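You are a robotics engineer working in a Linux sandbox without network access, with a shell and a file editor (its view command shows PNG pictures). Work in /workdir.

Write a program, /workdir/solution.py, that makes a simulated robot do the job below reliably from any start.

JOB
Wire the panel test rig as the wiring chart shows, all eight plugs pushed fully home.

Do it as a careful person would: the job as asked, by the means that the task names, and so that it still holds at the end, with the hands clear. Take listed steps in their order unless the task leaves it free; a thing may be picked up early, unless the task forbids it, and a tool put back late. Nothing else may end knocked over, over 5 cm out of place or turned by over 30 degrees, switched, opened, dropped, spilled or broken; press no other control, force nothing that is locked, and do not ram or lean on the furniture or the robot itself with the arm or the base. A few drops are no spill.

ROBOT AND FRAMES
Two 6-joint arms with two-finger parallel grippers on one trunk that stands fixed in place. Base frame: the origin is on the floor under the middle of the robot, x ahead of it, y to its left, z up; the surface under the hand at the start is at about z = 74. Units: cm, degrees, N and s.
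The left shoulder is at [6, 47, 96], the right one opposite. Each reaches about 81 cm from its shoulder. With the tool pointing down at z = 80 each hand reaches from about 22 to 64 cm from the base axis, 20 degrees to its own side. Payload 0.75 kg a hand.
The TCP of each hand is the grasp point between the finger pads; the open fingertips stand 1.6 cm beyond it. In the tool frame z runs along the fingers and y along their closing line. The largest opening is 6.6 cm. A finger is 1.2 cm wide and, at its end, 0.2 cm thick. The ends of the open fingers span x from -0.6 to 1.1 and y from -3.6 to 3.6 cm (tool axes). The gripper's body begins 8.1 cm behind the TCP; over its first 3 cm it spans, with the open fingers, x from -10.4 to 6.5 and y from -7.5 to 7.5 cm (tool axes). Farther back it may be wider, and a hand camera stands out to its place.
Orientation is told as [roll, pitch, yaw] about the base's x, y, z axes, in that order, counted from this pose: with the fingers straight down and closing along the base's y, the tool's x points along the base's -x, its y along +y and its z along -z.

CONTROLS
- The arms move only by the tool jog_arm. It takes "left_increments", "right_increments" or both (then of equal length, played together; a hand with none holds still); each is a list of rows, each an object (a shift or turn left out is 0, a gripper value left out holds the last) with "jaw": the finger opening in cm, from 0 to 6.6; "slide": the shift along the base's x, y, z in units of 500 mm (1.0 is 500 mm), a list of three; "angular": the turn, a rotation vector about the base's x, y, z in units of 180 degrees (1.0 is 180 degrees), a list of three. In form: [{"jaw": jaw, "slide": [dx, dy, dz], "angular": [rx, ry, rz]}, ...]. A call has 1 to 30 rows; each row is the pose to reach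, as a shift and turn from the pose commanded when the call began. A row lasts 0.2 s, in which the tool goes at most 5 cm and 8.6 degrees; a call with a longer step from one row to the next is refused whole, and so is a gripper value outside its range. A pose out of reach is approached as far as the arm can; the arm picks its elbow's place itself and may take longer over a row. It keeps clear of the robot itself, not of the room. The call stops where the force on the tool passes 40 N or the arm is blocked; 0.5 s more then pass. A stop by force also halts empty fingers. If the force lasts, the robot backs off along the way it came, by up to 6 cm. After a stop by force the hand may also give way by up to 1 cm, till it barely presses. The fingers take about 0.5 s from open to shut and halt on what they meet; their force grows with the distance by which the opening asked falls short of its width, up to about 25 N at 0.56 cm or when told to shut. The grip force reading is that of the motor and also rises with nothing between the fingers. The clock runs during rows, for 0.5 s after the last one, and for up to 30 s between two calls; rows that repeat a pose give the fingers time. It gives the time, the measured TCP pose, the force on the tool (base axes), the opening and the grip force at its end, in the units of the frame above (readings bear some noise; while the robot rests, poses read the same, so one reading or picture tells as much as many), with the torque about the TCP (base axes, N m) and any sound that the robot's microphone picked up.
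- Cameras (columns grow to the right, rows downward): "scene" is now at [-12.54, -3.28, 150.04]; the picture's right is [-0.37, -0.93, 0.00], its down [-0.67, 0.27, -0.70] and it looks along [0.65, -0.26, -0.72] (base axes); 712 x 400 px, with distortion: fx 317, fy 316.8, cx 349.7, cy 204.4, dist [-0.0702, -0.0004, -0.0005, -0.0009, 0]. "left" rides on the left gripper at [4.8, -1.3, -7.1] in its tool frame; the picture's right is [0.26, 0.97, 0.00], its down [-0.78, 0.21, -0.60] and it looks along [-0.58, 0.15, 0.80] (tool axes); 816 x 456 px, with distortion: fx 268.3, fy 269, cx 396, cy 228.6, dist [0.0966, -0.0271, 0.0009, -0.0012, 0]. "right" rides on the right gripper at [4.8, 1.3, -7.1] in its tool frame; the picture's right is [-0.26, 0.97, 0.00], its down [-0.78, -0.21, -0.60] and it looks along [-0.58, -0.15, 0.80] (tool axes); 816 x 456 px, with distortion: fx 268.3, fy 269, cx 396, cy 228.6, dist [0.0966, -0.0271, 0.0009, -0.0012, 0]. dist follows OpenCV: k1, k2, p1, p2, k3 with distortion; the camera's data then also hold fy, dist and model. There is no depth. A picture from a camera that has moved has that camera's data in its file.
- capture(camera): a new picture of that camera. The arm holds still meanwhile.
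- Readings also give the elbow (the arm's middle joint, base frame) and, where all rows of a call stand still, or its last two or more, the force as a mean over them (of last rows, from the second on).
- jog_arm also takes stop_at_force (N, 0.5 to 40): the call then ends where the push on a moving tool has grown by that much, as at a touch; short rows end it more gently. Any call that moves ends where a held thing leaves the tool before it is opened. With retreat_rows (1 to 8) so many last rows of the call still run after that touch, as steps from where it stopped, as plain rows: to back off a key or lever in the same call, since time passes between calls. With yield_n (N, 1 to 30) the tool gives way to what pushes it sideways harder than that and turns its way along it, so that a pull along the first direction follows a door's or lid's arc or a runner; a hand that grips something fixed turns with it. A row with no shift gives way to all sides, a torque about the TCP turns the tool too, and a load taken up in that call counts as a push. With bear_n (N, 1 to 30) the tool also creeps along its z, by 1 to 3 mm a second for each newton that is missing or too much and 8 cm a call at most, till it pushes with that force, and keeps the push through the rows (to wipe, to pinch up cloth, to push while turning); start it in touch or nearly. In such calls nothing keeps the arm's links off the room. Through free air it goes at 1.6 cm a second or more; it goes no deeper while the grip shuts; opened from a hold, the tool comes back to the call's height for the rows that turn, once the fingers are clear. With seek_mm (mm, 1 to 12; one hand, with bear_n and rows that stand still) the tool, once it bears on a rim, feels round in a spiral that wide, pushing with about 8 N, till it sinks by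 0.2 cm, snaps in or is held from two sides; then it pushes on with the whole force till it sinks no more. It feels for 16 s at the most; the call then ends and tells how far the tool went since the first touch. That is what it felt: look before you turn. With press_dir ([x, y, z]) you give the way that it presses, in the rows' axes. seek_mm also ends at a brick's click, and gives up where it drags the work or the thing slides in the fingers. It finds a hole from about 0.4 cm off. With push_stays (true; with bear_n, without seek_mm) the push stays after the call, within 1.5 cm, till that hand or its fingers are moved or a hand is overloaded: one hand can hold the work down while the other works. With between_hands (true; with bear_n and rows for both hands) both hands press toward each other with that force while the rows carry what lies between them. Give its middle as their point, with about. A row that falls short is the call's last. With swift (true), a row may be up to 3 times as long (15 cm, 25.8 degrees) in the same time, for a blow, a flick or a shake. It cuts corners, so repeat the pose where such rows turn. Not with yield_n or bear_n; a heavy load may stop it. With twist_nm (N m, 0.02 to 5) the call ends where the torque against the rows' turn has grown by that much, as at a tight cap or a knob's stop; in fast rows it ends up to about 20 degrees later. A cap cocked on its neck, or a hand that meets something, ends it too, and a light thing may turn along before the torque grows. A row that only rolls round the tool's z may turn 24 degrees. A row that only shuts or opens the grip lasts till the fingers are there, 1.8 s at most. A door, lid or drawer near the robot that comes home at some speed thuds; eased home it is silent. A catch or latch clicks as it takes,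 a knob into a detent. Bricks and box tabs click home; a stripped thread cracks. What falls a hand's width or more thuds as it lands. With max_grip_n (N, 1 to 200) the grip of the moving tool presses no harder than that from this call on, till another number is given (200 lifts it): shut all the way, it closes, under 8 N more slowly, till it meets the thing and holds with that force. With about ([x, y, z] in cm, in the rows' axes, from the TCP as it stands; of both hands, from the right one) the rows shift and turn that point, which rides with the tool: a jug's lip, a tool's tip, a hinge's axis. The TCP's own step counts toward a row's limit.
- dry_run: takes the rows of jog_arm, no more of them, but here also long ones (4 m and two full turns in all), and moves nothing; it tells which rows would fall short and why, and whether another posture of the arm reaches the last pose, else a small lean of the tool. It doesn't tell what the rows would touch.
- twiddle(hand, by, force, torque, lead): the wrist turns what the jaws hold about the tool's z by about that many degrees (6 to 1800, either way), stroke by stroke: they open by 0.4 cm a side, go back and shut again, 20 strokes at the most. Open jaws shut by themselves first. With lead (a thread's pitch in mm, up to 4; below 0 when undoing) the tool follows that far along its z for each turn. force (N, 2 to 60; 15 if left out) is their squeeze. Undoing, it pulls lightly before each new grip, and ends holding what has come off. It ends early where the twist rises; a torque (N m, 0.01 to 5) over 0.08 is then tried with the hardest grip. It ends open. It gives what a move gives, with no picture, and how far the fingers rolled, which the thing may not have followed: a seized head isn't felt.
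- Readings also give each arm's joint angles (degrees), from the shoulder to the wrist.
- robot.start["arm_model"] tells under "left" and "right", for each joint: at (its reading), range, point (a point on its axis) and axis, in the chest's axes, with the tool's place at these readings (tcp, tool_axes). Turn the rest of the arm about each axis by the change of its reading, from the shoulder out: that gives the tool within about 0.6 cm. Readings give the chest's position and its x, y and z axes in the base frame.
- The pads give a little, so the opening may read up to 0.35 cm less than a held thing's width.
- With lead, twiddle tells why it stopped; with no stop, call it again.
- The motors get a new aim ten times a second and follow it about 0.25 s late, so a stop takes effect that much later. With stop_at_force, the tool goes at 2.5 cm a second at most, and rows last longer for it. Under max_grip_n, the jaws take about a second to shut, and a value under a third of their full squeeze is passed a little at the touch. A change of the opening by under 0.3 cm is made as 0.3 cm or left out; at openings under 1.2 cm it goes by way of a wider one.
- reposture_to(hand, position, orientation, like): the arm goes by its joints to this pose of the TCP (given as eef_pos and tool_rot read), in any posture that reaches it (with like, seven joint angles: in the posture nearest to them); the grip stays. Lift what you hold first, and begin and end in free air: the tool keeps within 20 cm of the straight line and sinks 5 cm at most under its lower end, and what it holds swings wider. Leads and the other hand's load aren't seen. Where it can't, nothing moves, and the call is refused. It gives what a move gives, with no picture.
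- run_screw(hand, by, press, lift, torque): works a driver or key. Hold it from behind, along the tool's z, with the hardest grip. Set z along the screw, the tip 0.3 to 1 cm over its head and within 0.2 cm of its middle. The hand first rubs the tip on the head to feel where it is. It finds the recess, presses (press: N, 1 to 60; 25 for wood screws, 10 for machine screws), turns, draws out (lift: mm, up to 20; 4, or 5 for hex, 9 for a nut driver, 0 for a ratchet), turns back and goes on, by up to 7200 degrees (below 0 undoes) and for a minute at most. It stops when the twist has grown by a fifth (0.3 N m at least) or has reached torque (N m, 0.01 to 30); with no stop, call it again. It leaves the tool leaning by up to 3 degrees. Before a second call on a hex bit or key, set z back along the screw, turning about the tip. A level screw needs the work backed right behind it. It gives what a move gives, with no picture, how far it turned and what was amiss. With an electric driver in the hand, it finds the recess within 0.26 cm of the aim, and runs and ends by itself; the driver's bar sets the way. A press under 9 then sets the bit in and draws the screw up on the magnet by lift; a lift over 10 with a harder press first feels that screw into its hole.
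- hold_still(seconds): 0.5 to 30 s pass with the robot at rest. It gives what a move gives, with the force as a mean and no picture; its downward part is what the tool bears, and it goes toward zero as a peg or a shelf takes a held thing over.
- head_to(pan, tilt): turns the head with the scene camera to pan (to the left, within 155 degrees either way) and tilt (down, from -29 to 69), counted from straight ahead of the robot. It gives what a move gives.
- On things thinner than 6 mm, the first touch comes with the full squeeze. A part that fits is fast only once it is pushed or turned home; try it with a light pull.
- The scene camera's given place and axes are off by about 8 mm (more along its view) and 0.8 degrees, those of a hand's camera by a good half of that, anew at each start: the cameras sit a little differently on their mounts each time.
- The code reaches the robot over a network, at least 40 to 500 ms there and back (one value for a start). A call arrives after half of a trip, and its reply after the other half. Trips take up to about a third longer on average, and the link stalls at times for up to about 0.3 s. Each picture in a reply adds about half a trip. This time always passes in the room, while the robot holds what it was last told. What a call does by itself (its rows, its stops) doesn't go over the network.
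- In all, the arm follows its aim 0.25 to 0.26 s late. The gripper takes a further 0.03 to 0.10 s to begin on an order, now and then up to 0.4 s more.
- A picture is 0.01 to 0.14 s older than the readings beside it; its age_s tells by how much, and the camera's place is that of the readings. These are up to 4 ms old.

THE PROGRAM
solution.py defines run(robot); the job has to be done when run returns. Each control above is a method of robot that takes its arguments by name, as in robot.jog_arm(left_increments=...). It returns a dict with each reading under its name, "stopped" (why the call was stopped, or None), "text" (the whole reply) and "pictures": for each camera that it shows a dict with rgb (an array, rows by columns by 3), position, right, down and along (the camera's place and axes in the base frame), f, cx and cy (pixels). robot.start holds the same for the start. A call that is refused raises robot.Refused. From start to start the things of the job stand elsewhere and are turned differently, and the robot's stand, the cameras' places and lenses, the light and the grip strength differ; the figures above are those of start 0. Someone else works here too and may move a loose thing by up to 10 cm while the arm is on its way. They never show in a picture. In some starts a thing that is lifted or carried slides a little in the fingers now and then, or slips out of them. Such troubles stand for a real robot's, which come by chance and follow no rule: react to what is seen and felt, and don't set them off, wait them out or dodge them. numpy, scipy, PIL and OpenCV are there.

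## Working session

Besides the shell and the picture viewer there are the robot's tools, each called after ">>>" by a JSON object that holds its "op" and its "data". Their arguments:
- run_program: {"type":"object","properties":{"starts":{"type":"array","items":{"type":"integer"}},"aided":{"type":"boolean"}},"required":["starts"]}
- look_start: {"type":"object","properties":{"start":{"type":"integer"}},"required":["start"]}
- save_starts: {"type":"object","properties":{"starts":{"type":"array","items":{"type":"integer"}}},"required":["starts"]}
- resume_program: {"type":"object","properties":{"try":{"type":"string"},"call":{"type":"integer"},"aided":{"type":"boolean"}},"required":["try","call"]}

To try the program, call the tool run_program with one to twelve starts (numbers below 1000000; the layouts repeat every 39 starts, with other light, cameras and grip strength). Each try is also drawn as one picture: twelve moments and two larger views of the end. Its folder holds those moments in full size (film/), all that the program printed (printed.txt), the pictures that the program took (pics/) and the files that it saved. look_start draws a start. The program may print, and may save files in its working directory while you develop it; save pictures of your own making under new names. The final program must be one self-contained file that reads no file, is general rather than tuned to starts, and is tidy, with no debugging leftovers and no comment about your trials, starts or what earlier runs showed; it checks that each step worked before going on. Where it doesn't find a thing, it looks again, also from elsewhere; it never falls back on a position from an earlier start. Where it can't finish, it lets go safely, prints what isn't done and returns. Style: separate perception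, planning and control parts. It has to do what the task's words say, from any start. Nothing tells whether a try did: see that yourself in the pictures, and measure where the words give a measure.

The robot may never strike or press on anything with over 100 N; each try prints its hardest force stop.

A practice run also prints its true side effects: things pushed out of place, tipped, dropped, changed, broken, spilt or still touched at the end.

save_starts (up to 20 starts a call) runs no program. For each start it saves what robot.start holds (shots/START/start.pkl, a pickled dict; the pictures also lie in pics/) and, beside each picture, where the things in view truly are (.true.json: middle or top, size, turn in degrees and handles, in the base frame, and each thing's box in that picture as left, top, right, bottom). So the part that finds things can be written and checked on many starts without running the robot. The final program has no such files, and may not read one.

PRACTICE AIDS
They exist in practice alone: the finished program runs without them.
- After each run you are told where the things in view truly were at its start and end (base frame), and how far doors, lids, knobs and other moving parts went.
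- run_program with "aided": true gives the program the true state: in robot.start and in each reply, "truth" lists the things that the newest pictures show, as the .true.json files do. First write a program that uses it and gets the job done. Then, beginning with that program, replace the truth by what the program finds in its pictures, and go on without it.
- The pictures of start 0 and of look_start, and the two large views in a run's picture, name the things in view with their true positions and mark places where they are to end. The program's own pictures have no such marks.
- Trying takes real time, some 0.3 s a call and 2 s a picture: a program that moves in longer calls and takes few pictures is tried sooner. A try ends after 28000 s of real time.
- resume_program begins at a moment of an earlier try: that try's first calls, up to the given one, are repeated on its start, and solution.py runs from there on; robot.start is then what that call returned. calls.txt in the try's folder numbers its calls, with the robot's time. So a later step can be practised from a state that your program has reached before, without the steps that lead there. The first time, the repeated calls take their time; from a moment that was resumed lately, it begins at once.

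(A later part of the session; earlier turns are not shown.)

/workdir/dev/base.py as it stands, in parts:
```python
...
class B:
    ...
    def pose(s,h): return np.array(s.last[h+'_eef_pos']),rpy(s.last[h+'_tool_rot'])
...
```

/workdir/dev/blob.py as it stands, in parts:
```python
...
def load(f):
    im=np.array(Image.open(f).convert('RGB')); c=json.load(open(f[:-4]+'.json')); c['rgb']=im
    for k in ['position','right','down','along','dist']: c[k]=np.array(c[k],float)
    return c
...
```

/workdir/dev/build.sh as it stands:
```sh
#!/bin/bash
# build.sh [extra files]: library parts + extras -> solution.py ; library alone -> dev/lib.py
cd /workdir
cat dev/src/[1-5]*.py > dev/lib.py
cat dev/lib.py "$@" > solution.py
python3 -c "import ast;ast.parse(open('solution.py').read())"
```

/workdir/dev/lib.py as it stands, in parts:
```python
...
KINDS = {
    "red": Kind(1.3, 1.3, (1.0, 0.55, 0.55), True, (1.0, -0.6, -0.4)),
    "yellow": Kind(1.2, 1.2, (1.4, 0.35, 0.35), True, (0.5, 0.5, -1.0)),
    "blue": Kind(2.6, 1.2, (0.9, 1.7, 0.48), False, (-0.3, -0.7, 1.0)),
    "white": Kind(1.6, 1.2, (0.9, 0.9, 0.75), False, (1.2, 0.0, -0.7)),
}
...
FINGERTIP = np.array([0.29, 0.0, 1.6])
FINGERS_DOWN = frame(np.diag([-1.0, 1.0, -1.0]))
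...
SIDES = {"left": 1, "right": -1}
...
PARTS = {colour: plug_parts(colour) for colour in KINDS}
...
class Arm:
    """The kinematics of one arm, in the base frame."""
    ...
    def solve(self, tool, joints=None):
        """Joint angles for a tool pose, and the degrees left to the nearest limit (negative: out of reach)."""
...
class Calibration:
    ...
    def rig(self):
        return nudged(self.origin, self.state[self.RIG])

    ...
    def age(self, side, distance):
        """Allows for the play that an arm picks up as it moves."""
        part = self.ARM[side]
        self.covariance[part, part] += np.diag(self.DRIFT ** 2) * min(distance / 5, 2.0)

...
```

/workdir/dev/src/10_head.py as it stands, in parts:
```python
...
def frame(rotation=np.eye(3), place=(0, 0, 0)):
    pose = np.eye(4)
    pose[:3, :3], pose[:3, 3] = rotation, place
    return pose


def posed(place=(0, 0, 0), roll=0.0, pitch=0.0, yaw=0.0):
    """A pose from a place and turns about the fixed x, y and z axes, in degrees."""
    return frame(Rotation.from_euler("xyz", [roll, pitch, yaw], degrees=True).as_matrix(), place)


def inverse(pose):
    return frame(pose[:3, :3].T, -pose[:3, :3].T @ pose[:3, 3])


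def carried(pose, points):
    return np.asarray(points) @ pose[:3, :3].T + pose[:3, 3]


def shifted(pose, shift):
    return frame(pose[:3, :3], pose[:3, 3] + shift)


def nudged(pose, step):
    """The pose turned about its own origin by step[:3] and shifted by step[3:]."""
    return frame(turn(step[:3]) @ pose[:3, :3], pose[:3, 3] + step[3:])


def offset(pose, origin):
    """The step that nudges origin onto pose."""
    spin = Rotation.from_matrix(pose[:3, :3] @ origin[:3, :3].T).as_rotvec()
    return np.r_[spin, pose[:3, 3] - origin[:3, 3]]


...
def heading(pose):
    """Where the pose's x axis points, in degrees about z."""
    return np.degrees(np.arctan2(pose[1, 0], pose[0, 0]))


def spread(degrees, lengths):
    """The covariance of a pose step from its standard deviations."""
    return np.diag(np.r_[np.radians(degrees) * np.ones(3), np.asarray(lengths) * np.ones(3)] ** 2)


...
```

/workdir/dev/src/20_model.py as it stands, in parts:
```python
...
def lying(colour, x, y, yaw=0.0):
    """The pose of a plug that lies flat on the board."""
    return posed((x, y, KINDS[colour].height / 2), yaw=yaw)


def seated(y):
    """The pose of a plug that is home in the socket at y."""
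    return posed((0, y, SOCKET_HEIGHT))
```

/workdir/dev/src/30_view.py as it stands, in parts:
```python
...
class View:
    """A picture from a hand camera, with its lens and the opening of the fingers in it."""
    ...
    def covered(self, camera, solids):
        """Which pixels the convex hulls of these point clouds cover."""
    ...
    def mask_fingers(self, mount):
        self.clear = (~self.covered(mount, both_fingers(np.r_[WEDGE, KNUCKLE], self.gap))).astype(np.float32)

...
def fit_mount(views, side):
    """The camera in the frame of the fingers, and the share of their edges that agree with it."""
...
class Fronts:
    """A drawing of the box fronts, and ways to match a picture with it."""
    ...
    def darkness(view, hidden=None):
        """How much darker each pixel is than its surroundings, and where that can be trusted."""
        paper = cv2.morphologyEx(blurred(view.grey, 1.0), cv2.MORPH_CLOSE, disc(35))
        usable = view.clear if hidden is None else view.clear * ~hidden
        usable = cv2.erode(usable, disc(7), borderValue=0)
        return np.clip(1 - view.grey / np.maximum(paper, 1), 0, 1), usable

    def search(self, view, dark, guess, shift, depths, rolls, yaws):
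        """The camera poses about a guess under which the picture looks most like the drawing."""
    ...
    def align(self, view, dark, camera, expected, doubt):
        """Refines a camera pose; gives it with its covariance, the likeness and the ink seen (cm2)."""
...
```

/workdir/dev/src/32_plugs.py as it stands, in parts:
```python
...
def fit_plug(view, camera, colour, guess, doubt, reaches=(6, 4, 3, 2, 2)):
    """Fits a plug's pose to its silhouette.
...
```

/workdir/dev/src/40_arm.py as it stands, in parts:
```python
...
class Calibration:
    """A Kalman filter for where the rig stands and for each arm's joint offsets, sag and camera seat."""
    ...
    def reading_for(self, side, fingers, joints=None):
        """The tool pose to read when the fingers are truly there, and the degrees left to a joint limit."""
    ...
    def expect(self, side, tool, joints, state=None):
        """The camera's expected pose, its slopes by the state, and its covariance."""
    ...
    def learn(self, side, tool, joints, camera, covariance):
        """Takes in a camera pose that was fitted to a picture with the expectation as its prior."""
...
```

```bash
cd /workdir/dev/src; cat > 50_hand.py <<'E'
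# ======================================================================================
# Control
# ======================================================================================

class Hand:
    """Moves one hand in the rig's frame and takes its pictures."""

    def __init__(self, robot, side, readings, calibration, fronts):
        self.robot, self.side, self.readings = robot, side, readings
        self.calibration, self.fronts = calibration, fronts
        self.arm = calibration.arms[side]
        self.last_look = self.tool

    def read(self, name):
        return np.array(self.readings[f"{self.side}_{name}"], float)

    @property
    def tool(self):
        return posed(self.read("eef_pos"), *self.read("tool_rot")) @ FINGERS_DOWN

    @property
    def joints(self):
        return np.radians(self.read("joint angles"))[self.arm.used]

    @property
    def gap(self):
        return float(self.read("finger_gap"))

    @property
    def mount(self):
        return self.calibration.mounts[self.side]

    @property
    def fingers(self):
        return self.calibration.fingers(self.side, self.tool, self.joints)

    def jog(self, steps, jaw=None, **options):
        """Plays pose steps (base axes, each counted from the start of the call)."""
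        rows = [{"angular": (step[:3] / np.pi).tolist(), "slide": (step[3:] / 50).tolist()} for step in steps]
        if jaw is not None:
            rows[0]["jaw"] = jaw
        reply = self.robot.jog_arm(**{f"{self.side}_increments": rows}, **options)
        self.readings.update(reply)
        return reply

    def follow(self, tools, jaw=None, pace=3.0, **options):
        """Goes through tool poses (as they are to read) at so many cm a row, easing in and out."""
        corners = np.array([np.zeros(6)] + [offset(tool, self.tool) for tool in tools])
        legs = np.diff(corners, axis=0)
        lengths = np.maximum(np.linalg.norm(legs[:, 3:], axis=1) / pace, np.linalg.norm(legs[:, :3], axis=1) / 0.11)
        way = np.r_[0, np.cumsum(lengths + 1e-6)]
        count = int(np.ceil(way[-1] * 1.25 + 1))
        shares = np.linspace(0, 1, count + 1)[1:]
        shares = shares - 0.25 * np.sin(2 * np.pi * shares) / (2 * np.pi)
        steps = np.stack([np.interp(shares * way[-1], way, column) for column in corners.T], 1)
        steps = np.r_[steps, steps[-1:]]
        done = np.zeros(6)
        for begin in range(0, len(steps), 30):
            part = steps[begin:begin + 30]
            reply = self.jog([offset(nudged(np.eye(4), step), nudged(np.eye(4), done)) for step in part], jaw, **options)
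            if reply["stopped"]:
                break
            done = part[-1]
        return reply

    def move(self, *targets, **options):
        """Takes the fingers through true poses in the rig's frame."""
        return self.follow([self.calibration.reading_for(self.side, target, self.joints)[0] for target in targets],
                           **options)

    def settle(self, target, within=0.08, tries=4):
        """Corrects what friction and sag have left of a move; gives the distance that remains."""
        for attempt in range(tries + 1):
            miss = offset(target, self.fingers)
            distance = np.linalg.norm(miss[3:])
            if attempt == tries or (distance < within and np.linalg.norm(miss[:3]) < np.radians(1)):
                return distance
            self.move(target)

    def grip(self, jaw):
        return self.jog([np.zeros(6)] * 2, jaw)

    def picture(self):
        view = View(self.robot.capture(camera=self.side)["pictures"][self.side], self.gap)
        view.mask_fingers(self.mount)
        return view

    def look(self, plugs=()):
        """A picture with the camera's pose; the box fronts in it refine the calibration."""
        view = self.picture()
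        self.locate(view, plugs)
        return view

    def locate(self, view, plugs=()):
        tool, joints = self.tool, self.joints
        self.calibration.age(self.side, np.linalg.norm(offset(tool, self.last_look)[3:]))
        self.last_look = tool
        expected, _, doubt = self.calibration.expect(self.side, tool, joints)
        solids = [carried(pose, part) for colour, pose in plugs for part in PARTS[colour]]
        dark = self.fronts.darkness(view, view.covered(expected, solids))
        wide = np.sqrt(np.diag(doubt))
        guesses = [expected]
        if wide[3:].max() > 0.5:
            depth = min(2.5 * wide[3], 13)
            guesses = self.fronts.search(view, dark, expected, (min(3 * wide[4] + 1, 18), 5),
                                         np.arange(-depth, depth + 0.5, 1.0), (-6, -3, 0, 3, 6), (-6, 0, 6))[:4]
        camera, covariance, likeness, ink = max((self.fronts.align(view, dark, guess, expected, doubt)
                                                 for guess in guesses), key=lambda fit: fit[2])
        view.likeness, view.ink, view.surprise = likeness, ink, offset(camera, expected)
        view.located = likeness > 0.88 and ink > (0.3 if len(guesses) == 1 else 3)
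        if view.located:
            self.calibration.learn(self.side, tool, joints, camera, covariance)
        view.pose = camera if view.located else expected


E
cd /workdir; cat > dev/rec.py <<'E'
import pickle, time
np.set_printoptions(suppress=True,precision=2,linewidth=200)
class Rec:
    def __init__(s,robot):
        s._r=robot; s.start=robot.start; s.Refused=robot.Refused; s.log=[('start',{},s.strip(robot.start))]; s.truth=robot.start.get('truth'); s.n=0
    def strip(s,o): return {k:(v if k!='pictures' else {c:{a:b for a,b in p.items() if a!='rgb'} for c,p in v.items()}) for k,v in o.items()}
    def __getattr__(s,name):
        def f(**kw):
            o=getattr(s._r,name)(**kw); s.log.append((name,kw,s.strip(o))); s.n+=1
            if o.get('truth'): s.truth=o['truth']
            return o
        return f
    def save(s): pickle.dump(s.log,open('log.pkl','wb'))
def deg(d): return np.r_[np.degrees(d[:3]),d[3:]]
E
cat > dev/x0.py <<'E'
def true_plugs(r,rig):
    o=[]
    c=posed((*rig['centre'][:2],75),yaw=rig['yaw']+90)@posed((8.95,0,0))
    for t in r.truth:
        if t['name'].endswith(' plug'):
            k=t['name'].split()[0]; o.append((k,carried(inverse(c),t['centre']),t['yaw']-rig['yaw'],t['tilt']))
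    return o
def grip_pose(pitch,back=1.7,below=0.3):
    # tool in the plug's frame
    R=posed(pitch=pitch)@FINGERS_DOWN
    return shifted(R,np.array([-back,0,-below])-carried(R,FINGERTIP))
def setup(r):
    st=r.start; arms={s:Arm(st,s) for s in SIDES}; C=Calibration(arms,posed((50,-12,75))); F=Fronts(); rd=dict(st)
    H={s:Hand(r,s,rd,C,F) for s in SIDES}
    return C,H
def report(h,v,tag=''): print(f'#{h.robot.n}',tag,'like',round(v.likeness,3),'ink',round(v.ink,1),deg(v.surprise),v.located)
def survey(h,C,ys):
    vs=[]
    for y in ys:
        h.follow([posed((36,y,93),pitch=-20)@FINGERS_DOWN],jaw=6.6); vs.append(h.picture())
        C.mounts[h.side],q=fit_mount(vs,h.side); vs[-1].mask_fingers(h.mount); h.locate(vs[-1]); report(h,vs[-1],f'mount {q:.2f}')
    print('rig',C.rig[:3,3],heading(C.rig))
def pick(h,k,P,pitch,back=1.7,below=.3):
    G=grip_pose(pitch,back,below); gap=KINDS[k].width+2.0
    h.move(shifted(P@G,[0,0,4]),jaw=gap); v=h.look(); report(h,v,'hover')
    P,q=fit_plug(v,v.pose,k,P,spread([.1,.1,8],[.5,.5,.01]),(14,9,6,4,2,2)); print('plug',P[:3,3],heading(P),q)
    h.move(shifted(P@G,[0,0,.8])); print('settle',h.settle(shifted(P@G,[0,0,.8]),.15)); h.move(P@G); print('settle',h.settle(P@G),deg(offset(P@G,h.fingers)))
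    v=h.look(); report(h,v,'down')
    P,q=fit_plug(v,v.pose,k,P,spread([.1,.1,8],[.5,.5,.01])); print('plug',P[:3,3],heading(P),q)
    h.grip(0); print('gap',h.gap,h.read('grip_force'))
    v=h.look([(k,P)]); report(h,v,'shut')
    P,q=fit_plug(v,v.pose,k,P,spread([2,.5,5],[.2,.3,.02])); held=inverse(v.pose@inverse(h.mount))@P; print('plug',deg(offset(P,np.eye(4))),q,'held',deg(offset(G@held,np.eye(4))))
    return held,G
def check(h,k,held,G,tag):
    v=h.look([(k,h.fingers@held)]); report(h,v,tag)
    held2,q=fit_plug(v,h.mount,k,held,spread([2,4,2],[.1,.03,.1])); print('   held',deg(offset(G@held2,np.eye(4))),q,'plug',deg(offset(v.pose@inverse(h.mount)@held2,np.eye(4))),true_plugs(h.robot,RIG) and [p for p in true_plugs(h.robot,RIG) if p[0]==k])
    return held2
def say(h,o,held,tag): print(f'#{h.robot.n}',tag,o['stopped'],deg(offset(h.fingers@held,np.eye(4))),h.read('force'),h.read('moment'),h.gap,[l for l in o['text'].split('\n') if not l.startswith(('left_','right_','time','chest','head'))])
E
cat > dev/x1.py <<'E'
def run(robot):
    global RIG
    r=Rec(robot)
    try:
        RIG=[t for t in r.truth if 'rig' in t['name']][0]
        C,H=setup(r); h=H['right']
        H['left'].follow([posed((34,30,102))@FINGERS_DOWN])
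        survey(h,C,[-10,-20,-30])
        for k,y,sy,pitch in [('white',-4.5,-7.2,-20),('red',4.5,9.0,-20)]:
            held,G=pick(h,k,lying(k,-6.46,y),pitch)
            h.move(shifted(h.fingers,[0,0,3])); held2=check(h,k,held,G,'lifted')
            tip=KINDS[k].tip[0]; T=shifted(seated(sy),[-tip-.6,0,0])@inverse(held)
            h.move(shifted(T,[-1,0,0]),T); print('settle',h.settle(T,.05)); held2=check(h,k,held,G,'before')
            print('settle',h.settle(T,.05))
            for i in range(8):
                d=np.r_[0,0,0,C.rig[:3,0]*.35]
                o=h.jog([d/2,d,d]); say(h,o,held,'push')
                if i%2: check(h,k,held,G,'pushing')
            h.jog([-d,-2*d,-2*d]); h.grip(KINDS[k].width+1.5)
            h.move(shifted(h.fingers,[-2,0,2]),shifted(h.fingers,[-3,0,6]),jaw=None); h.grip(6.6); v=h.look(); report(h,v); print(true_plugs(r,RIG))
    finally: r.save()
E
dev/build.sh dev/rec.py dev/x0.py dev/x1.py
```

```text
(no output)
```

>>> {"op": "run_program", "data": {"starts": [37], "aided": true}}

```text
start 37: the program ran to its end; ended at 118 s after 90 calls; force stops 0; side effects: none; picture: runs/009_start37/film.png
truly, at the start (base frame, cm): blue signal lead middle [33.7, 19.5, 75.3]; blue plug middle [43.8, 24.0, 75.6], turned -90.0 degrees; blue plug middle [43.8, 15.0, 75.6], turned -90.0 degrees; red power lead middle [33.7, 1.5, 75.3]; red plug middle [43.9, 6.0, 75.6], turned -90.0 degrees; red plug middle [43.9, -3.0, 75.6], turned -90.0 degrees; white lamp lead middle [33.7, -16.5, 75.3]; white plug middle [43.8, -12.0, 75.6], turned -90.0 degrees; white plug middle [43.8, -21.0, 75.6], turned -90.0 degrees; yellow keypad lead middle [33.7, -34.5, 75.3]; yellow plug middle [44.1, -30.0, 75.6], turned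 -90.0 degrees; yellow plug middle [44.1, -39.0, 75.6], turned -90.0 degrees; panel test rig middle [42.8, -7.5, 78.3], turned -90.0 degrees; wiring chart middle [74.1, 1.4, 87.3], turned -79.0 degrees
truly, at the end (base frame, cm): blue signal lead middle [33.7, 19.5, 75.3]; blue plug middle [43.9, 24.0, 75.6], turned -90.0 degrees; blue plug middle [43.9, 15.0, 75.6], turned -90.0 degrees; red power lead middle [36.5, 2.3, 75.3]; red plug middle [43.9, 6.1, 75.6], turned -96.0 degrees; red plug middle [49.0, 0.2, 75.6], turned -86.0 degrees; white lamp lead middle [36.7, -16.3, 75.3]; white plug middle [49.5, -13.6, 75.6], turned -91.0 degrees; white plug middle [43.9, -21.0, 75.6], turned -88.0 degrees; yellow keypad lead middle [33.7, -34.5, 75.3]; yellow plug middle [44.1, -30.0, 75.6], turned -90.0 degrees; yellow plug middle [44.1, -39.0, 75.6], turned -90.0 degrees; panel test rig middle [42.8, -7.5, 78.3], turned -90.0 degrees; wiring chart middle [74.1, 1.4, 87.3], turned -79.0 degrees
8  0.04 -1.05  8.39  4.03] [ 2.9  4.3 -0.6] [ 0.01  0.05 -0.05] 1.2 ['right hand out of reach, approached as far as the arm can: row 2 (row 2: joint 2 at its end (1 is at the shoulder); short by 0.4 cm and 0.0 degrees)', "right joints allow a turn about the tool's z of: [110.0, -230.0]"]
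#79 pushing like 0.986 ink 5.1 [-0.22  0.23 -0.07 -0.09 -0.09 -0.2 ] True
   held [0.03 0.1  0.12 0.01 0.01 0.12] 1.0 plug [ 1.5  -0.58 -0.12 -1.16  8.26  3.78] [('red', array([-7.85, 13.6 ,  0.6 ]), -6.0, 90), ('red', array([-2.45,  8.3 ,  3.7 ]), 0.0, 91)]
#80 push None [ 1.36 -0.67 -0.1  -0.97  8.13  3.72] [-1.8  0.1 -0.3] [-0.03 -0.03 -0.07] 1.2 ["right joints allow a turn about the tool's z of: [110.0, -230.0]"]
#81 push None [ 1.36 -0.68  0.02 -0.96  8.16  3.73] [-1.8 -0.4 -0.2] [-0.03 -0.02 -0.08] 1.2 ['right hand out of reach, approached as far as the arm can: row 2 (row 2: joint 2 at its end (1 is at the shoulder); short by 0.4 cm and 0.0 degrees)', "right joints allow a turn about the tool's z of: [110.0, -230.0]"]
#82 pushing like 0.985 ink 5.5 [ 0.23 -0.08  0.01 -0.03 -0.02  0.08] True
   held [0.07 0.18 0.1  0.01 0.01 0.12] 1.0 plug [ 1.57 -0.61 -0.08 -0.99  8.16  3.8 ] [('red', array([-7.85, 13.6 ,  0.6 ]), -6.0, 90), ('red', array([-2.35,  8.2 ,  3.7 ]), 0.0, 91)]
#83 push None [ 1.28 -0.22  0.28 -0.98  7.89  3.15] [-7.9 -6.7 -0.4] [ 0.03 -0.03 -0.08] 1.2 ["right joints allow a turn about the tool's z of: [120.0, -230.0]"]
#84 push None [ 1.28 -0.22  0.29 -0.97  7.92  3.18] [-7.4 -6.3 -1.2] [ 0.05 -0.04 -0.07] 1.2 ['right hand out of reach, approached as far as the arm can: row 2 (row 2: joint 2 at its end (1 is at the shoulder); short by 0.4 cm and 0.0 degrees)', "right joints allow a turn about the tool's z of: [110.0, -230.0]"]
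#85 pushing like 0.986 ink 5.3 [ 0.11 -0.13  0.   -0.02 -0.01  0.06] True
   held [ 0.03 -0.32  0.25  0.01  0.01  0.13] 1.0 plug [ 1.33 -0.7   0.33 -0.98  7.92  3.25] [('red', array([-7.85, 13.6 ,  0.6 ]), -6.0, 90), ('red', array([-2.35,  7.9 ,  3.2 ]), 0.0, 90)]
#90  like 0.982 ink 10.7 [-0.05 -0.19  0.09  0.09  0.18  0.01] True
[('blue', array([-7.85, 31.5 ,  0.6 ]), 0.0, 90), ('blue', array([-7.85, 22.5 ,  0.6 ]), 0.0, 90), ('red', array([-7.85, 13.6 ,  0.6 ]), -6.0, 90), ('red', array([-2.75,  7.7 ,  0.6 ]), 4.0, 90), ('white', array([-2.25, -6.1 ,  0.6 ]), -1.0, 90), ('white', array([ -7.85, -13.5 ,   0.6 ]), 2.0, 90), ('yellow', array([ -7.65, -22.5 ,   0.6 ]), 0.0, 90), ('yellow', array([ -7.65, -31.5 ,   0.6 ]), 0.0, 90)]
```

```bash
cd /workdir; cat runs/009_start37/printed.txt | sed "s/\"right joints allow[^\"]*\"//" | cut -c1-260 | head -90
```

```text
#3 mount 0.97 like 0.978 ink 10.6 [ 2.57  0.28  0.06 -2.53 -4.24 -0.18] True
#5 mount 0.99 like 0.979 ink 10.5 [ 0.09  0.01 -0.11 -0.23  0.02  0.01] True
#7 mount 0.99 like 0.977 ink 14.0 [ 0.25 -0.03  0.08  0.1  -0.03  0.03] True
rig [52.42 -6.91 75.07] 0.5390054463756339
#9 hover like 0.993 ink 2.9 [-0.13  0.1  -0.2   0.23 -0.05  0.06] True
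plug [-6.48 -4.49  0.6 ] -0.47388813276479086 0.9090909090909091
settle 0.09394238464972118
settle 0.12141293178382724 [ 0.15 -0.15  0.42  0.04  0.05  0.11]
#18 down like 0.993 ink 4.0 [ 0.05  0.14 -0.01  0.05 -0.06  0.1 ] True
plug [-6.46 -4.47  0.6 ] 0.18067091451223125 0.6940298507462687
gap 1.5 22.1
#20 shut like 0.993 ink 3.2 [ 0.04 -0.08  0.13 -0.01 -0.07 -0.02] True
plug [ 0.25  0.   -1.51 -6.41 -4.45  0.61] 0.5205479452054794 held [-0.14  0.14 -1.31 -0.04 -0.06  0.01]
#22 lifted like 0.993 ink 3.5 [ 0.03 -0.12 -0.    0.04 -0.03  0.07] True
   held [-0.11  0.16 -1.4  -0.06 -0.06  0.02] 0.5135135135135135 plug [-0.81  1.01 -1.71 -6.73 -4.95  2.37] [('white', array([-8.15, -4.9 ,  2.4 ]), 0.0, 89), ('white', array([ -7.95, -13.5 ,   0.6 ]), 0.0, 90)]
settle 0.38828195869474885
#28 before like 0.988 ink 7.1 [ 0.04  0.05 -0.12 -0.05  0.06  0.01] True
   held [-0.43 -0.63 -0.75 -0.05 -0.03  0.03] 0.6 plug [-0.4  -0.42 -0.1  -1.63 -7.37  2.9 ] [('white', array([-3.05, -7.4 ,  2.8 ]), 1.0, 90), ('white', array([ -7.85, -13.5 ,   0.6 ]), 1.0, 90)]
settle 0.15720622599036613
#33 push None [ 0.09 -0.48  0.13 -1.13 -7.05  3.6 ] [-2.4 -2.1 -2.4] [ 0.04 -0.03 -0.07] 1.5 []
#34 push None [ 0.47 -0.59  0.28 -0.92 -6.79  3.92] [-3.6 -2.6 -2.1] [ 0.05 -0.08 -0.05] 1.5 []
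#35 pushing like 0.987 ink 8.1 [-0.    0.   -0.03 -0.02  0.01  0.02] True
   held [-0.41 -0.95 -0.41 -0.05 -0.02  0.04] 0.7272727272727273 plug [ 0.21 -1.68  1.14 -0.94 -6.74  3.96] [('white', array([-2.35, -6.8 ,  3.9 ]), 2.0, 91), ('white', array([ -7.85, -13.5 ,   0.6 ]), 1.0, 90)]
#36 push None [ 0.57 -0.28  0.12 -0.92 -6.69  4.1 ] [-10.5  -6.5   0.5] [ 0.04  0.   -0.01] 1.5 []
#37 push None [ 0.37  0.11  0.27 -0.9  -6.59  4.09] [-14.4  -9.4   2.1] [ 0.03 -0.03 -0.08] 1.5 []
#38 pushing like 0.987 ink 8.0 [-0.09  0.04 -0.02 -0.03 -0.    0.  ] True
   held [-0.44 -1.   -0.34 -0.04 -0.02  0.03] 0.7368421052631579 plug [ 0.   -0.99  1.23 -0.94 -6.56  4.12] [('white', array([-2.35, -6.6 ,  4.1 ]), 2.0, 90), ('white', array([ -7.85, -13.5 ,   0.6 ]), 2.0, 90)]
#39 push None [ 0.23  0.53  0.35 -0.91 -6.4   3.89] [-16.6  -8.3   2.9] [ 0.02 -0.07 -0.09] 1.5 []
#40 push None [ 0.13  0.82  0.44 -0.89 -6.26  3.78] [-19.6 -10.7   4.1] [ 0.05 -0.07 -0.16] 1.5 []
#41 pushing like 0.986 ink 7.7 [ 0.02 -0.1   0.05 -0.05 -0.04  0.02] True
   held [-0.45 -0.94 -0.76 -0.05 -0.03  0.03] 0.7236842105263158 plug [-0.14 -0.36  1.03 -0.93 -6.25  3.84] [('white', array([-2.35, -6.3 ,  3.8 ]), 2.0, 90), ('white', array([ -7.85, -13.5 ,   0.6 ]), 2.0, 90)]
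#42 push None [ 0.03  1.09  0.54 -0.86 -6.06  3.61] [-21.7 -10.5   4.6] [ 0.03 -0.05 -0.1 ] 1.5 []
#43 push None [-0.16  1.48  0.7  -0.85 -5.76  3.39] [-25.  -11.2   4.7] [ 0.02 -0.06 -0.13] 1.5 []
#44 pushing like 0.986 ink 7.1 [-0.01 -0.09  0.04 -0.05 -0.03  0.02] True
   held [-0.44 -1.34 -1.02 -0.06 -0.04  0.05] 0.7272727272727273 plug [-0.44 -0.1   1.05 -0.9  -5.77  3.46] [('white', array([-2.25, -5.8 ,  3.4 ]), 2.0, 89), ('white', array([ -7.85, -13.5 ,   0.6 ]), 2.0, 90)]
#49  like 0.989 ink 16.1 [-0.    0.02  0.05  0.    0.05 -0.01] True
[('blue', array([-7.85, 31.5 ,  0.6 ]), 0.0, 90), ('blue', array([-7.85, 22.5 ,  0.6 ]), 0.0, 90), ('red', array([-7.85, 13.5 ,  0.6 ]), 0.0, 90), ('red', array([-7.85,  4.5 ,  0.6 ]), 0.0, 90), ('white', array([-2.25, -6.1 ,  0.6 ]), -1.0, 90), ('white', arra
#51 hover like 0.984 ink 5.7 [-0.05 -0.07 -0.06 -0.   -0.02 -0.08] True
plug [-6.49  4.49  0.65] -0.2696059616810031 1.0
settle 0.0655871079777162
settle 0.059185762401358304 [-0.02  0.   -0.31 -0.01 -0.01  0.06]
#59 down like 0.987 ink 4.3 [ 0.03 -0.01 -0.03  0.01 -0.01 -0.03] True
plug [-6.47  4.5   0.65] -0.29190082660657996 0.864
gap 1.2 21.8
#61 shut like 0.985 ink 6.8 [ 0.01 -0.06  0.02 -0.03  0.04  0.02] True
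plug [-0.08  0.07  0.18 -6.5   4.45  0.64] 1.0 held [0.09 0.03 0.21 0.01 0.01 0.13]
#63 lifted like 0.985 ink 8.0 [-0.01 -0.04 -0.    0.   -0.01  0.03] True
   held [-0.03  0.11  0.13  0.01  0.01  0.13] 1.0 plug [-2.07  1.37 -0.27 -6.87  3.81  1.65] [('red', array([-7.85, 13.5 ,  0.6 ]), 0.0, 90), ('red', array([-8.25,  3.8 ,  1.7 ]), 0.0, 89)]
settle 0.6402036130720179
#69 before like 0.982 ink 3.0 [ 0.08  0.19  0.02 -0.21 -0.22  0.06] True
   held [ 0.06 -0.06  0.28  0.01  0.01  0.12] 1.0 plug [ 0.18  0.15 -0.01 -2.26  8.4   2.96] [('red', array([-7.85, 13.6 ,  0.6 ]), -5.0, 90), ('red', array([-3.55,  8.4 ,  2.9 ]), 0.0, 90)]
settle 0.5995014258882961
#74 push None [ 0.92 -0.21 -0.12 -1.67  8.34  3.32] [-4.  -4.5 -1.1] [ 0.04 -0.03 -0.02] 1.2 []
#75 push None [ 1.01 -0.32 -0.08 -1.66  8.34  3.38] [-4.9 -5.1 -1.4] [ 0.02 -0.06 -0.05] 1.2 ['right hand out of reach, approached as far as the arm can: row 2 (row 2: joint 2 at its end (1 is at the shoulder); short by 0.4 cm and 0.0 degrees)', ]
#76 pushing like 0.987 ink 4.4 [ 0.06 -0.03 -0.02 -0.03 -0.02  0.  ] True
   held [0.09 0.25 0.14 0.01 0.01 0.12] 1.0 plug [ 1.08 -0.13 -0.17 -1.69  8.33  3.38] [('red', array([-7.85, 13.6 ,  0.6 ]), -6.0, 90), ('red', array([-3.05,  8.3 ,  3.3 ]), 0.0, 90)]
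#77 push None [ 1.31 -0.57 -0.13 -1.17  8.22  3.75] [-1.4 -0.7 -0.1] [-0.07 -0.04 -0.11] 1.2 []
#78 push None [ 1.78 -0.88  0.04 -1.05  8.39  4.03] [ 2.9  4.3 -0.6] [ 0.01  0.05 -0.05] 1.2 ['right hand out of reach, approached as far as the arm can: row 2 (row 2: joint 2 at its end (1 is at the shoulder); short by 0.4 cm and 0.0 degrees)', ]
#79 pushing like 0.986 ink 5.1 [-0.22  0.23 -0.07 -0.09 -0.09 -0.2 ] True
   held [0.03 0.1  0.12 0.01 0.01 0.12] 1.0 plug [ 1.5  -0.58 -0.12 -1.16  8.26  3.78] [('red', array([-7.85, 13.6 ,  0.6 ]), -6.0, 90), ('red', array([-2.45,  8.3 ,  3.7 ]), 0.0, 91)]
#80 push None [ 1.36 -0.67 -0.1  -0.97  8.13  3.72] [-1.8  0.1 -0.3] [-0.03 -0.03 -0.07] 1.2 []
#81 push None [ 1.36 -0.68  0.02 -0.96  8.16  3.73] [-1.8 -0.4 -0.2] [-0.03 -0.02 -0.08] 1.2 ['right hand out of reach, approached as far as the arm can: row 2 (row 2: joint 2 at its end (1 is at the shoulder); short by 0.4 cm and 0.0 degrees)', ]
#82 pushing like 0.985 ink 5.5 [ 0.23 -0.08  0.01 -0.03 -0.02  0.08] True
   held [0.07 0.18 0.1  0.01 0.01 0.12] 1.0 plug [ 1.57 -0.61 -0.08 -0.99  8.16  3.8 ] [('red', array([-7.85, 13.6 ,  0.6 ]), -6.0, 90), ('red', array([-2.35,  8.2 ,  3.7 ]), 0.0, 91)]
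#83 push None [ 1.28 -0.22  0.28 -0.98  7.89  3.15] [-7.9 -6.7 -0.4] [ 0.03 -0.03 -0.08] 1.2 []
#84 push None [ 1.28 -0.22  0.29 -0.97  7.92  3.18] [-7.4 -6.3 -1.2] [ 0.05 -0.04 -0.07] 1.2 ['right hand out of reach, approached as far as the arm can: row 2 (row 2: joint 2 at its end (1 is at the shoulder); short by 0.4 cm and 0.0 degrees)', ]
#85 pushing like 0.986 ink 5.3 [ 0.11 -0.13  0.   -0.02 -0.01  0.06] True
   held [ 0.03 -0.32  0.25  0.01  0.01  0.13] 1.0 plug [ 1.33 -0.7   0.33 -0.98  7.92  3.25] [('red', array([-7.85, 13.6 ,  0.6 ]), -6.0, 90), ('red', array([-2.35,  7.9 ,  3.2 ]), 0.0, 90)]
#90  like 0.982 ink 10.7 [-0.05 -0.19  0.09  0.09  0.18  0.01] True
[('blue', array([-7.85, 31.5 ,  0.6 ]), 0.0, 90), ('blue', array([-7.85, 22.5 ,  0.6 ]), 0.0, 90), ('red', array([-7.85, 13.6 ,  0.6 ]), -6.0, 90), ('red', array([-2.75,  7.7 ,  0.6 ]), 4.0, 90), ('white', array([-2.25, -6.1 ,  0.6 ]), -1.0, 90), ('white', arr
```

```bash
cd /workdir; cat > dev/t6.py <<'E'
import sys,glob,pickle,time; sys.path.insert(0,'dev')
from lib import *
np.set_printoptions(suppress=True,precision=2,linewidth=220,sign=' ',floatmode='fixed')
log=pickle.load(open(sys.argv[1]+'/log.pkl','rb')); h=sys.argv[2]
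st=log[0][2]; A=Arm(st,h)
tool=lambda o: posed(o[h+'_eef_pos'],*o[h+'_tool_rot'])@FINGERS_DOWN
cmd=tool(st); q=np.radians(st[h+'_joint angles'])[A.used]; qc0=q; qa0=q
for i,(n,kw,o) in enumerate(log):
    if n!='jog_arm' or h+'_increments' not in kw: continue
    r=kw[h+'_increments'][-1]; cmd=nudged(cmd,np.r_[np.array(r['angular'])*np.pi,np.array(r['slide'])*50])
    q=np.radians(o[h+'_joint angles'])[A.used]; qa,_=A.solve(tool(o),q); qc,m=A.solve(cmd,q)
    print(f'{i:3d}',len(kw[h+'_increments']),'e',np.degrees(qc-qa),'dcmd',np.degrees(qc-qc0),'dact',np.degrees(qa-qa0),'xyz',offset(cmd,tool(o))[3:],np.round(o[h+'_force']),'OOR' if 'out of reach' in o['text'] else '',o['stopped'] or '')
    qc0,qa0=qc,qa
E
python3 dev/t6.py runs/009_start37 right
```

```text
  2 7 e [ 0.35 -0.20 -0.15 -0.45  0.11  0.94] dcmd [  1.86 -16.63  42.39 -19.88 -36.57  10.91] dact [  1.51 -16.44  42.54 -19.44 -36.68   9.97] xyz [-0.08  0.17  0.28] [ 5.00  6.00  0.00]  
  4 7 e [-0.22  0.15  0.40 -0.50 -0.42  0.81] dcmd [ -8.17 -14.17  19.93   0.01  -8.29  -5.59] dact [ -7.60 -14.52  19.39   0.06  -7.77  -5.47] xyz [ 0.14 -0.23 -0.26] [ 3.00  6.00 -1.00]  
  6 7 e [ 0.20  0.74  0.18 -1.33 -0.52  1.39] dcmd [-13.81 -11.31  14.85   2.78  -6.70 -13.89] dact [-14.23 -11.90  15.06   3.61  -6.60 -14.47] xyz [ 0.17 -0.08 -0.42] [ 3.00  4.00 -0.00]  
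  8 12 e [ 0.31  1.39 -1.93 -0.28  0.74  0.74] dcmd [ 12.74  42.80 -38.24  -7.15   1.86  16.46] dact [ 12.63  42.15 -36.13  -8.20   0.59  17.11] xyz [ 0.33  0.58 -0.27] [-4.00 -5.00  2.00]  
 10 4 e [ 0.36  1.46 -1.85 -0.17  0.32  0.81] dcmd [ 0.54  4.11 -0.78 -1.11 -3.34  2.79] dact [ 0.49  4.03 -0.87 -1.22 -2.91  2.72] xyz [ 0.27  0.68 -0.42] [-4.00 -5.00  2.00]  
 11 3 e [ 0.38  1.43 -1.54 -0.11  0.86  0.34] dcmd [ 0.06  0.08  0.18  0.02 -0.53  0.17] dact [ 0.04  0.11 -0.12 -0.04 -1.08  0.65] xyz [ 0.04  0.39 -0.56] [-0.00 -1.00  2.00]  
 12 3 e [ 0.24  1.41 -1.61  0.38  1.13 -0.34] dcmd [ 0.02 -0.03  0.31  0.08  0.54 -0.49] dact [ 0.16 -0.01  0.38 -0.42  0.27  0.19] xyz [ 0.03  0.29 -0.56] [ 1.00  1.00  1.00]  
 13 3 e [ 0.10  1.56 -1.68 -0.01  1.07  0.17] dcmd [-0.14  0.93 -0.06  0.05 -0.62 -0.09] dact [-0.00  0.78  0.02  0.45 -0.55 -0.60] xyz [ 0.19  0.18 -0.63] [ 0.00  0.00  3.00]  
 14 3 e [-0.02  1.54 -1.73 -0.44  0.82  0.77] dcmd [-0.14  0.15 -0.06 -0.39 -0.07  0.51] dact [-0.02  0.17 -0.01  0.03  0.18 -0.10] xyz [ 0.41  0.17 -0.55] [-3.00 -2.00  2.00]  
 15 3 e [-0.14  1.40 -1.75 -0.62  0.60  1.17] dcmd [-0.12 -0.02 -0.05 -0.42 -0.25  0.60] dact [-0.00  0.11 -0.02 -0.24 -0.03  0.21] xyz [ 0.59  0.18 -0.40] [-3.00 -6.00  3.00]  
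 16 3 e [-0.18  1.28 -1.79  0.07  0.70  0.20] dcmd [-0.12 -0.13 -0.02 -0.19 -0.22  0.41] dact [-0.07 -0.01  0.01 -0.88 -0.31  1.38] xyz [ 0.50  0.23 -0.33] [-1.00 -2.00  2.00]  
 17 3 e [-0.22  1.10 -1.65  0.06  0.40 -0.17] dcmd [-0.04 -0.13 -0.03  0.67  0.09 -0.95] dact [-0.01  0.05 -0.17  0.69  0.39 -0.58] xyz [ 0.54  0.28 -0.23] [-2.00 -4.00  1.00]  
 19 2 e [-0.21  1.10 -1.64  0.11  1.11  0.17] dcmd [ 0.00 -0.00  0.00  0.00 -0.00  0.00] dact [-0.01 -0.00 -0.00 -0.05 -0.71 -0.33] xyz [ 0.43  0.06 -0.26] [ 0.00  1.00  0.00]  
 21 4 e [-0.11 -0.13 -1.97 -0.08  1.14  0.29] dcmd [-0.01 -3.45 -0.29  1.56  3.46 -2.11] dact [-0.10 -2.22  0.04  1.74  3.43 -2.23] xyz [ 0.77  0.53  1.04] [ 0.00  0.00 -5.00]  
 23 5 e [-0.29  1.37 -2.22 -0.23  1.12 -0.16] dcmd [-6.40  1.71 -4.96  2.71 -0.50 -9.95] dact [-6.22  0.21 -4.70  2.87 -0.47 -9.51] xyz [ 0.73  0.09 -0.17] [-5.00 -5.00  1.00]  
 24 3 e [-0.19  1.09 -1.63 -0.80  0.63  0.64] dcmd [-0.25  1.34 -0.07 -0.29 -0.02 -0.48] dact [-0.35  1.62 -0.67  0.28  0.47 -1.27] xyz [ 0.66  0.03 -0.16] [-4.00 -4.00  0.00]  
 25 3 e [-0.08  0.85 -1.08 -0.89  0.61  1.55] dcmd [ 0.09 -0.26  0.58 -0.55 -0.48  0.78] dact [-0.02 -0.02  0.04 -0.46 -0.47 -0.13] xyz [ 0.42 -0.08 -0.21] [ 2.00  2.00  2.00]  
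 26 3 e [ 0.02  0.62 -1.26 -0.45  0.79  1.05] dcmd [ 0.11 -0.24  0.54 -0.09 -0.00  0.91] dact [ 0.00 -0.00  0.72 -0.53 -0.18  1.41] xyz [ 0.38  0.14  0.06] [ 4.00  4.00 -1.00]  
 27 3 e [ 0.14  0.38 -1.44 -0.38  0.78  0.56] dcmd [ 0.11 -0.24 -0.17  0.43  0.16 -0.49] dact [-0.01  0.00  0.01  0.37  0.17 -0.00] xyz [ 0.44  0.36  0.37] [ 2.00  2.00 -2.00]  
 29 3 e [ 0.21  0.17 -1.62 -0.40  0.72  0.08] dcmd [ 0.07 -0.26 -0.13 -0.00 -0.08 -0.58] dact [-0.00 -0.05  0.05  0.02 -0.03 -0.11] xyz [ 0.54  0.54  0.66] [ 0.00 -0.00 -3.00]  
 30 3 e [ 0.24  0.03 -1.87 -0.62  0.92  0.55] dcmd [ 0.06 -0.17 -0.23 -0.01 -0.05 -0.50] dact [ 0.03 -0.03  0.02  0.20 -0.24 -0.97] xyz [ 0.66  0.60  0.93] [ 1.00  1.00 -3.00]  
 31 3 e [ 0.30 -0.10 -2.04 -0.88  1.05  1.10] dcmd [ 0.04 -0.16 -0.23 -0.23  0.21  0.49] dact [-0.02 -0.03 -0.05  0.04  0.08 -0.06] xyz [ 0.76  0.66  1.16] [ 1.00  1.00 -4.00]  
 32 3 e [ 0.37 -0.06 -2.18 -0.48  1.15  1.20] dcmd [ 0.06 -0.13 -0.17 -0.27  0.13  0.55] dact [-0.02 -0.16 -0.03 -0.67  0.04  0.44] xyz [ 0.67  0.80  1.17] [ 1.00  0.00 -5.00]  
 33 3 e [ 0.10  0.35 -2.16 -0.50  1.06  0.79] dcmd [-0.27  0.44 -0.85  0.22  0.29 -0.52] dact [-0.00  0.02 -0.88  0.24  0.38 -0.10] xyz [ 0.74  0.52  0.78] [-2.00 -2.00 -2.00]  
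 34 3 e [-0.13  0.80 -2.32 -0.77  1.10  0.83] dcmd [-0.27  0.45 -0.86  0.22  0.30 -0.51] dact [-0.04  0.01 -0.70  0.49  0.26 -0.56] xyz [ 0.89  0.27  0.47] [-4.00 -3.00 -2.00]  
 36 3 e [-0.38  1.25 -2.70 -1.11  0.79  0.67] dcmd [-0.27  0.45 -0.88  0.22  0.31 -0.51] dact [-0.01  0.00 -0.49  0.55  0.62 -0.35] xyz [ 1.23  0.19  0.29] [-10.00  -6.00   0.00]  
 37 3 e [-0.65  1.40 -2.87 -1.35  0.38  0.78] dcmd [-0.26  0.46 -0.89  0.22  0.32 -0.51] dact [ 0.01  0.31 -0.72  0.46  0.73 -0.62] xyz [ 1.55  0.09  0.27] [-14.00  -9.00   2.00]  
 39 3 e [-1.00  1.29 -2.96 -1.56  0.15  0.66] dcmd [-0.26  0.47 -0.90  0.22  0.33 -0.51] dact [ 0.09  0.58 -0.82  0.43  0.55 -0.38] xyz [ 1.89 -0.11  0.45] [-17.00  -8.00   3.00]  
 40 3 e [-1.30  1.36 -3.25 -1.66  0.03  0.50] dcmd [-0.26  0.47 -0.92  0.22  0.33 -0.50] dact [ 0.04  0.40 -0.63  0.32  0.46 -0.34] xyz [ 2.22 -0.23  0.55] [-20.00 -11.00   4.00]  
 42 3 e [-1.64  1.24 -3.31 -1.77 -0.14  0.30] dcmd [-0.25  0.49 -0.94  0.22  0.35 -0.50] dact [ 0.09  0.61 -0.88  0.32  0.52 -0.30] xyz [ 2.52 -0.44  0.72] [-22.00 -10.00   5.00]  
 43 3 e [-2.07  0.98 -3.17 -1.90 -0.51  0.16] dcmd [-0.25  0.49 -0.96  0.22  0.36 -0.50] dact [ 0.18  0.76 -1.10  0.35  0.73 -0.35] xyz [ 2.86 -0.72  0.93] [-25.00 -11.00   5.00]  
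 45 3 e [-1.69  0.03 -1.89 -1.93 -0.07  0.89] dcmd [ 0.50 -0.98  1.90 -0.43 -0.71  1.00] dact [ 0.12 -0.03  0.62 -0.40 -1.15  0.26] xyz [ 2.19 -0.84  1.13] [-5.00  4.00  1.00]  
 46 2 e [ 0.22  0.03 -1.87 -0.98  0.69  0.96] dcmd [-0.00  0.00 -0.00  0.00  0.00 -0.00] dact [-1.91 -0.00 -0.02 -0.95 -0.76 -0.07] xyz [ 0.75  0.55  1.00] [ 0.00 -0.00 -3.00]  
 47 5 e [ 0.69 -0.26 -1.02 -0.40  0.97  0.37] dcmd [ 2.25 -9.53  4.89  0.58  5.04  0.63] dact [ 1.77 -9.24  4.04  0.00  4.77  1.22] xyz [-0.06  0.59  0.78] [ 5.00  5.00 -3.00]  
 48 2 e [ 0.66 -0.24 -1.01 -0.35  0.71  0.32] dcmd [-0.00  0.00 -0.00  0.00  0.00 -0.00] dact [ 0.03 -0.02 -0.01 -0.05  0.26  0.05] xyz [-0.01  0.64  0.77] [-3.00 -3.00  1.00]  
 50 8 e [ 0.25  1.50 -2.77  0.16  1.49  0.38] dcmd [ 12.50  15.87 -19.78  -1.45   8.40  11.93] dact [ 12.91  14.13 -18.02  -1.96   7.61  11.86] xyz [ 0.17  0.59 -0.07] [-5.00 -9.00  1.00]  
 52 4 e [ 0.05  1.60 -2.97  0.25  1.27  0.53] dcmd [-0.23  4.46 -0.79 -0.15 -2.70  1.97] dact [-0.03  4.36 -0.59 -0.25 -2.47  1.82] xyz [ 0.37  0.59 -0.11] [-5.00 -8.00  2.00]  
 53 3 e [-0.16  1.73 -3.07  0.22  1.47  0.30] dcmd [-0.20  0.12 -0.14  0.03 -0.30  0.21] dact [ 0.02 -0.01 -0.04  0.07 -0.50  0.44] xyz [ 0.52  0.39 -0.19] [-5.00 -7.00  2.00]  
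 54 3 e [-0.37  1.65 -2.99  0.11  1.31  0.01] dcmd [-0.21  0.13 -0.10 -0.04  0.20 -0.23] dact [-0.00  0.21 -0.19  0.06  0.37  0.06] xyz [ 0.72  0.27 -0.14] [-4.00 -8.00  3.00]  
 55 3 e [-0.40  1.54 -2.70 -0.10  1.39 -0.17] dcmd [-0.21 -0.08  0.10 -0.10 -0.17 -0.29] dact [-0.19  0.02 -0.18  0.12 -0.25 -0.10] xyz [ 0.71  0.10 -0.16] [-2.00 -2.00  2.00]  
 56 3 e [-0.43  1.34 -2.35  0.11  0.92 -0.52] dcmd [-0.03 -0.11  0.30 -0.22  0.07 -0.19] dact [-0.00  0.08 -0.06 -0.44  0.54  0.16] xyz [ 0.67  0.15 -0.15] [-4.00 -6.00  2.00]  
 57 3 e [-0.40  1.67 -2.08  0.20  1.13 -0.38] dcmd [-0.02  0.62  0.38  0.02 -1.26  0.01] dact [-0.05  0.29  0.10 -0.07 -1.47 -0.14] xyz [ 0.46 -0.11 -0.65] [-0.00 -1.00  1.00]  
 58 3 e [-0.38  1.66 -2.17  0.16  1.35 -0.07] dcmd [ 0.02  0.35  0.25  0.07  0.21  0.15] dact [-0.00  0.37  0.33  0.12 -0.00 -0.15] xyz [ 0.45 -0.12 -0.59] [-1.00  0.00  2.00]  
 60 2 e [-0.34  1.64 -2.31  0.18  1.28 -0.09] dcmd [ 0.00  0.00 -0.00  0.00  0.00 -0.00] dact [-0.04  0.02  0.14 -0.02  0.06  0.02] xyz [ 0.47 -0.00 -0.50] [-2.00 -2.00  3.00]  
 62 4 e [-0.38 -0.43 -1.98  0.21  0.69 -0.31] dcmd [-0.02 -3.01 -0.25  0.73  3.07 -1.32] dact [ 0.03 -0.93 -0.58  0.70  3.66 -1.10] xyz [ 0.83  0.54  1.43] [-1.00 -0.00 -3.00]  
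 64 6 e [-0.99 -0.89  0.10  0.36 -0.76 -0.20] dcmd [ -1.20  20.40 -43.23   3.19  18.91  -7.90] dact [ -0.60  20.86 -45.31   3.03  20.36  -8.01] xyz [ 1.57  0.39  1.01] [ 0.00  0.00 -1.00] OOR 
 65 3 e [-1.22 -0.92 -0.25  0.42  0.19 -0.42] dcmd [-0.64 -1.78  4.40  0.10 -2.49  0.32] dact [-0.41 -1.76  4.75  0.05 -3.44  0.54] xyz [ 2.04  0.46  1.22] [ 8.00 12.00 -2.00] OOR 
 66 3 e [-1.31 -1.36  0.11  0.50  0.66 -0.41] dcmd [-0.23 -0.44  0.50  0.02  0.59 -0.05] dact [-0.14  0.00  0.15 -0.07  0.12 -0.07] xyz [ 2.42  0.72  1.52] [ 5.00  7.00 -3.00] OOR 
 67 3 e [-1.39 -1.25  0.37  0.59  1.03 -0.50] dcmd [-0.09  1.07 -2.70  0.16  2.21 -0.46] dact [-0.02  0.97 -2.96  0.07  1.84 -0.37] xyz [ 2.68  0.90  1.28] [ 7.00  9.00 -3.00] OOR 
 68 3 e [-1.46 -1.34  0.16  0.69  1.14 -0.52] dcmd [-0.08 -0.52  1.50  0.07 -0.47  0.08] dact [-0.01 -0.43  1.71 -0.03 -0.59  0.10] xyz [ 3.11  1.30  1.53] [ 1.00  2.00 -3.00] OOR 
 70 3 e [-1.50 -1.39  0.45  0.70  1.06 -0.23] dcmd [-0.07  0.74 -1.70  0.03  0.80 -0.02] dact [-0.03  0.78 -1.99  0.01  0.89 -0.30] xyz [ 3.67  1.84  1.48] [-1.00  1.00 -3.00] OOR 
 71 3 e [-1.52 -1.07  0.05  0.68  1.29 -0.03] dcmd [-0.05  0.09  0.00  0.02 -0.02  0.22] dact [-0.03 -0.22  0.40  0.05 -0.26  0.02] xyz [ 4.22  2.38  1.41] [ 1.00  2.00 -1.00] OOR 
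 72 3 e [-1.53 -0.97  0.14  0.64  1.27  0.27] dcmd [-0.02  0.11  0.00 -0.03  0.04  0.26] dact [-0.02  0.02 -0.09  0.01  0.06 -0.04] xyz [ 4.75  2.94  1.32] [ 1.00  2.00 -2.00] OOR 
 73 3 e [-1.47 -0.48 -0.26  0.61  1.62  0.50] dcmd [-0.00  1.08 -1.90 -0.04  0.96 -0.01] dact [-0.06  0.58 -1.50 -0.01  0.61 -0.23] xyz [ 5.15  3.43  1.03] [ 0.00  2.00 -1.00] OOR 
 74 3 e [-1.34 -0.97  0.47  0.56  1.23  0.59] dcmd [-0.24 -2.11  4.30  0.03 -2.58  0.42] dact [-0.37 -1.62  3.57  0.08 -2.19  0.33] xyz [ 5.27  3.68  1.19] [-4.00 -4.00 -1.00]  
 75 3 e [-1.57 -0.50 -0.34  0.69  1.58  0.22] dcmd [-0.23  0.11 -0.20  0.07 -0.03 -0.27] dact [-0.00 -0.35  0.61 -0.05 -0.37  0.09] xyz [ 5.61  3.69  1.13] [-5.00 -5.00 -1.00] OOR 
 77 3 e [-1.36 -0.36 -0.03  0.64  1.70  0.39] dcmd [-0.23  1.05 -2.10  0.11  1.12 -0.56] dact [-0.44  0.90 -2.42  0.15  1.00 -0.72] xyz [ 5.46  3.81  0.79] [-1.00 -1.00 -0.00]  
 78 3 e [-1.56 -0.12 -0.04  0.65  1.94  0.24] dcmd [-0.23  0.16 -0.30  0.07 -0.01 -0.28] dact [-0.02 -0.07 -0.28  0.06 -0.25 -0.14] xyz [ 5.69  3.65  0.53] [ 3.00  4.00 -1.00] OOR 
 80 3 e [-1.62 -0.48  0.38  0.76  1.49  0.17] dcmd [-0.23  0.11 -0.20  0.07 -0.06 -0.26] dact [-0.17  0.47 -0.62 -0.04  0.39 -0.20] xyz [ 5.91  3.84  0.70] [-2.00  0.00 -0.00]  
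 81 3 e [-1.83 -0.40  0.26  0.79  1.44  0.03] dcmd [-0.22  0.31 -0.60  0.07  0.14 -0.32] dact [-0.01  0.24 -0.48  0.04  0.19 -0.18] xyz [ 6.24  3.82  0.70] [-2.00 -0.00 -0.00] OOR 
 83 3 e [-1.80 -0.75 -0.02  0.56  1.31  0.29] dcmd [-0.23 -1.51  3.10  0.03 -1.98  0.23] dact [-0.26 -1.16  3.37  0.27 -1.85 -0.02] xyz [ 6.61  4.11  1.30] [-8.00 -7.00 -0.00]  
 84 3 e [-2.03 -0.79  0.16  0.61  1.12  0.08] dcmd [-0.22  0.21 -0.40  0.08  0.11 -0.29] dact [ 0.01  0.26 -0.58  0.02  0.30 -0.09] xyz [ 6.95  4.09  1.27] [-7.00 -6.00 -1.00] OOR 
 86 3 e [-1.59  3.01 -9.30  1.07  6.05 -0.83] dcmd [ 0.43  1.45 -3.02 -0.13  1.89  0.00] dact [-0.00 -2.35  6.44 -0.59 -3.04  0.91] xyz [ 6.58  4.68  2.19] [ 0.00  0.00 -3.00]  
 87 2 e [ -1.62  14.57 -31.94   1.01  14.87  -4.54] dcmd [ -0.03  11.42 -22.87  -0.08   8.71  -3.43] dact [ 0.00 -0.14 -0.24 -0.01 -0.10  0.28] xyz [ 6.48  4.54  1.89] [ 4.00  4.00 -3.00]  
 88 5 e [ -1.32  16.67 -34.48   1.33  18.56  -5.26] dcmd [ 1.99 -9.17  7.72 -0.24  4.69  1.65] dact [  1.69 -11.27  10.25  -0.56   1.00   2.37] xyz [ 5.65  4.58  1.53] [ 6.00  8.00 -3.00]  
 89 2 e [ -1.35  16.73 -34.47   1.29  18.34  -5.26] dcmd [ 0.00  0.05 -0.10 -0.00  0.05 -0.02] dact [ 0.04 -0.01 -0.11  0.04  0.27 -0.02] xyz [ 5.71  4.59  1.47] [ 3.00  5.00 -2.00]  
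```

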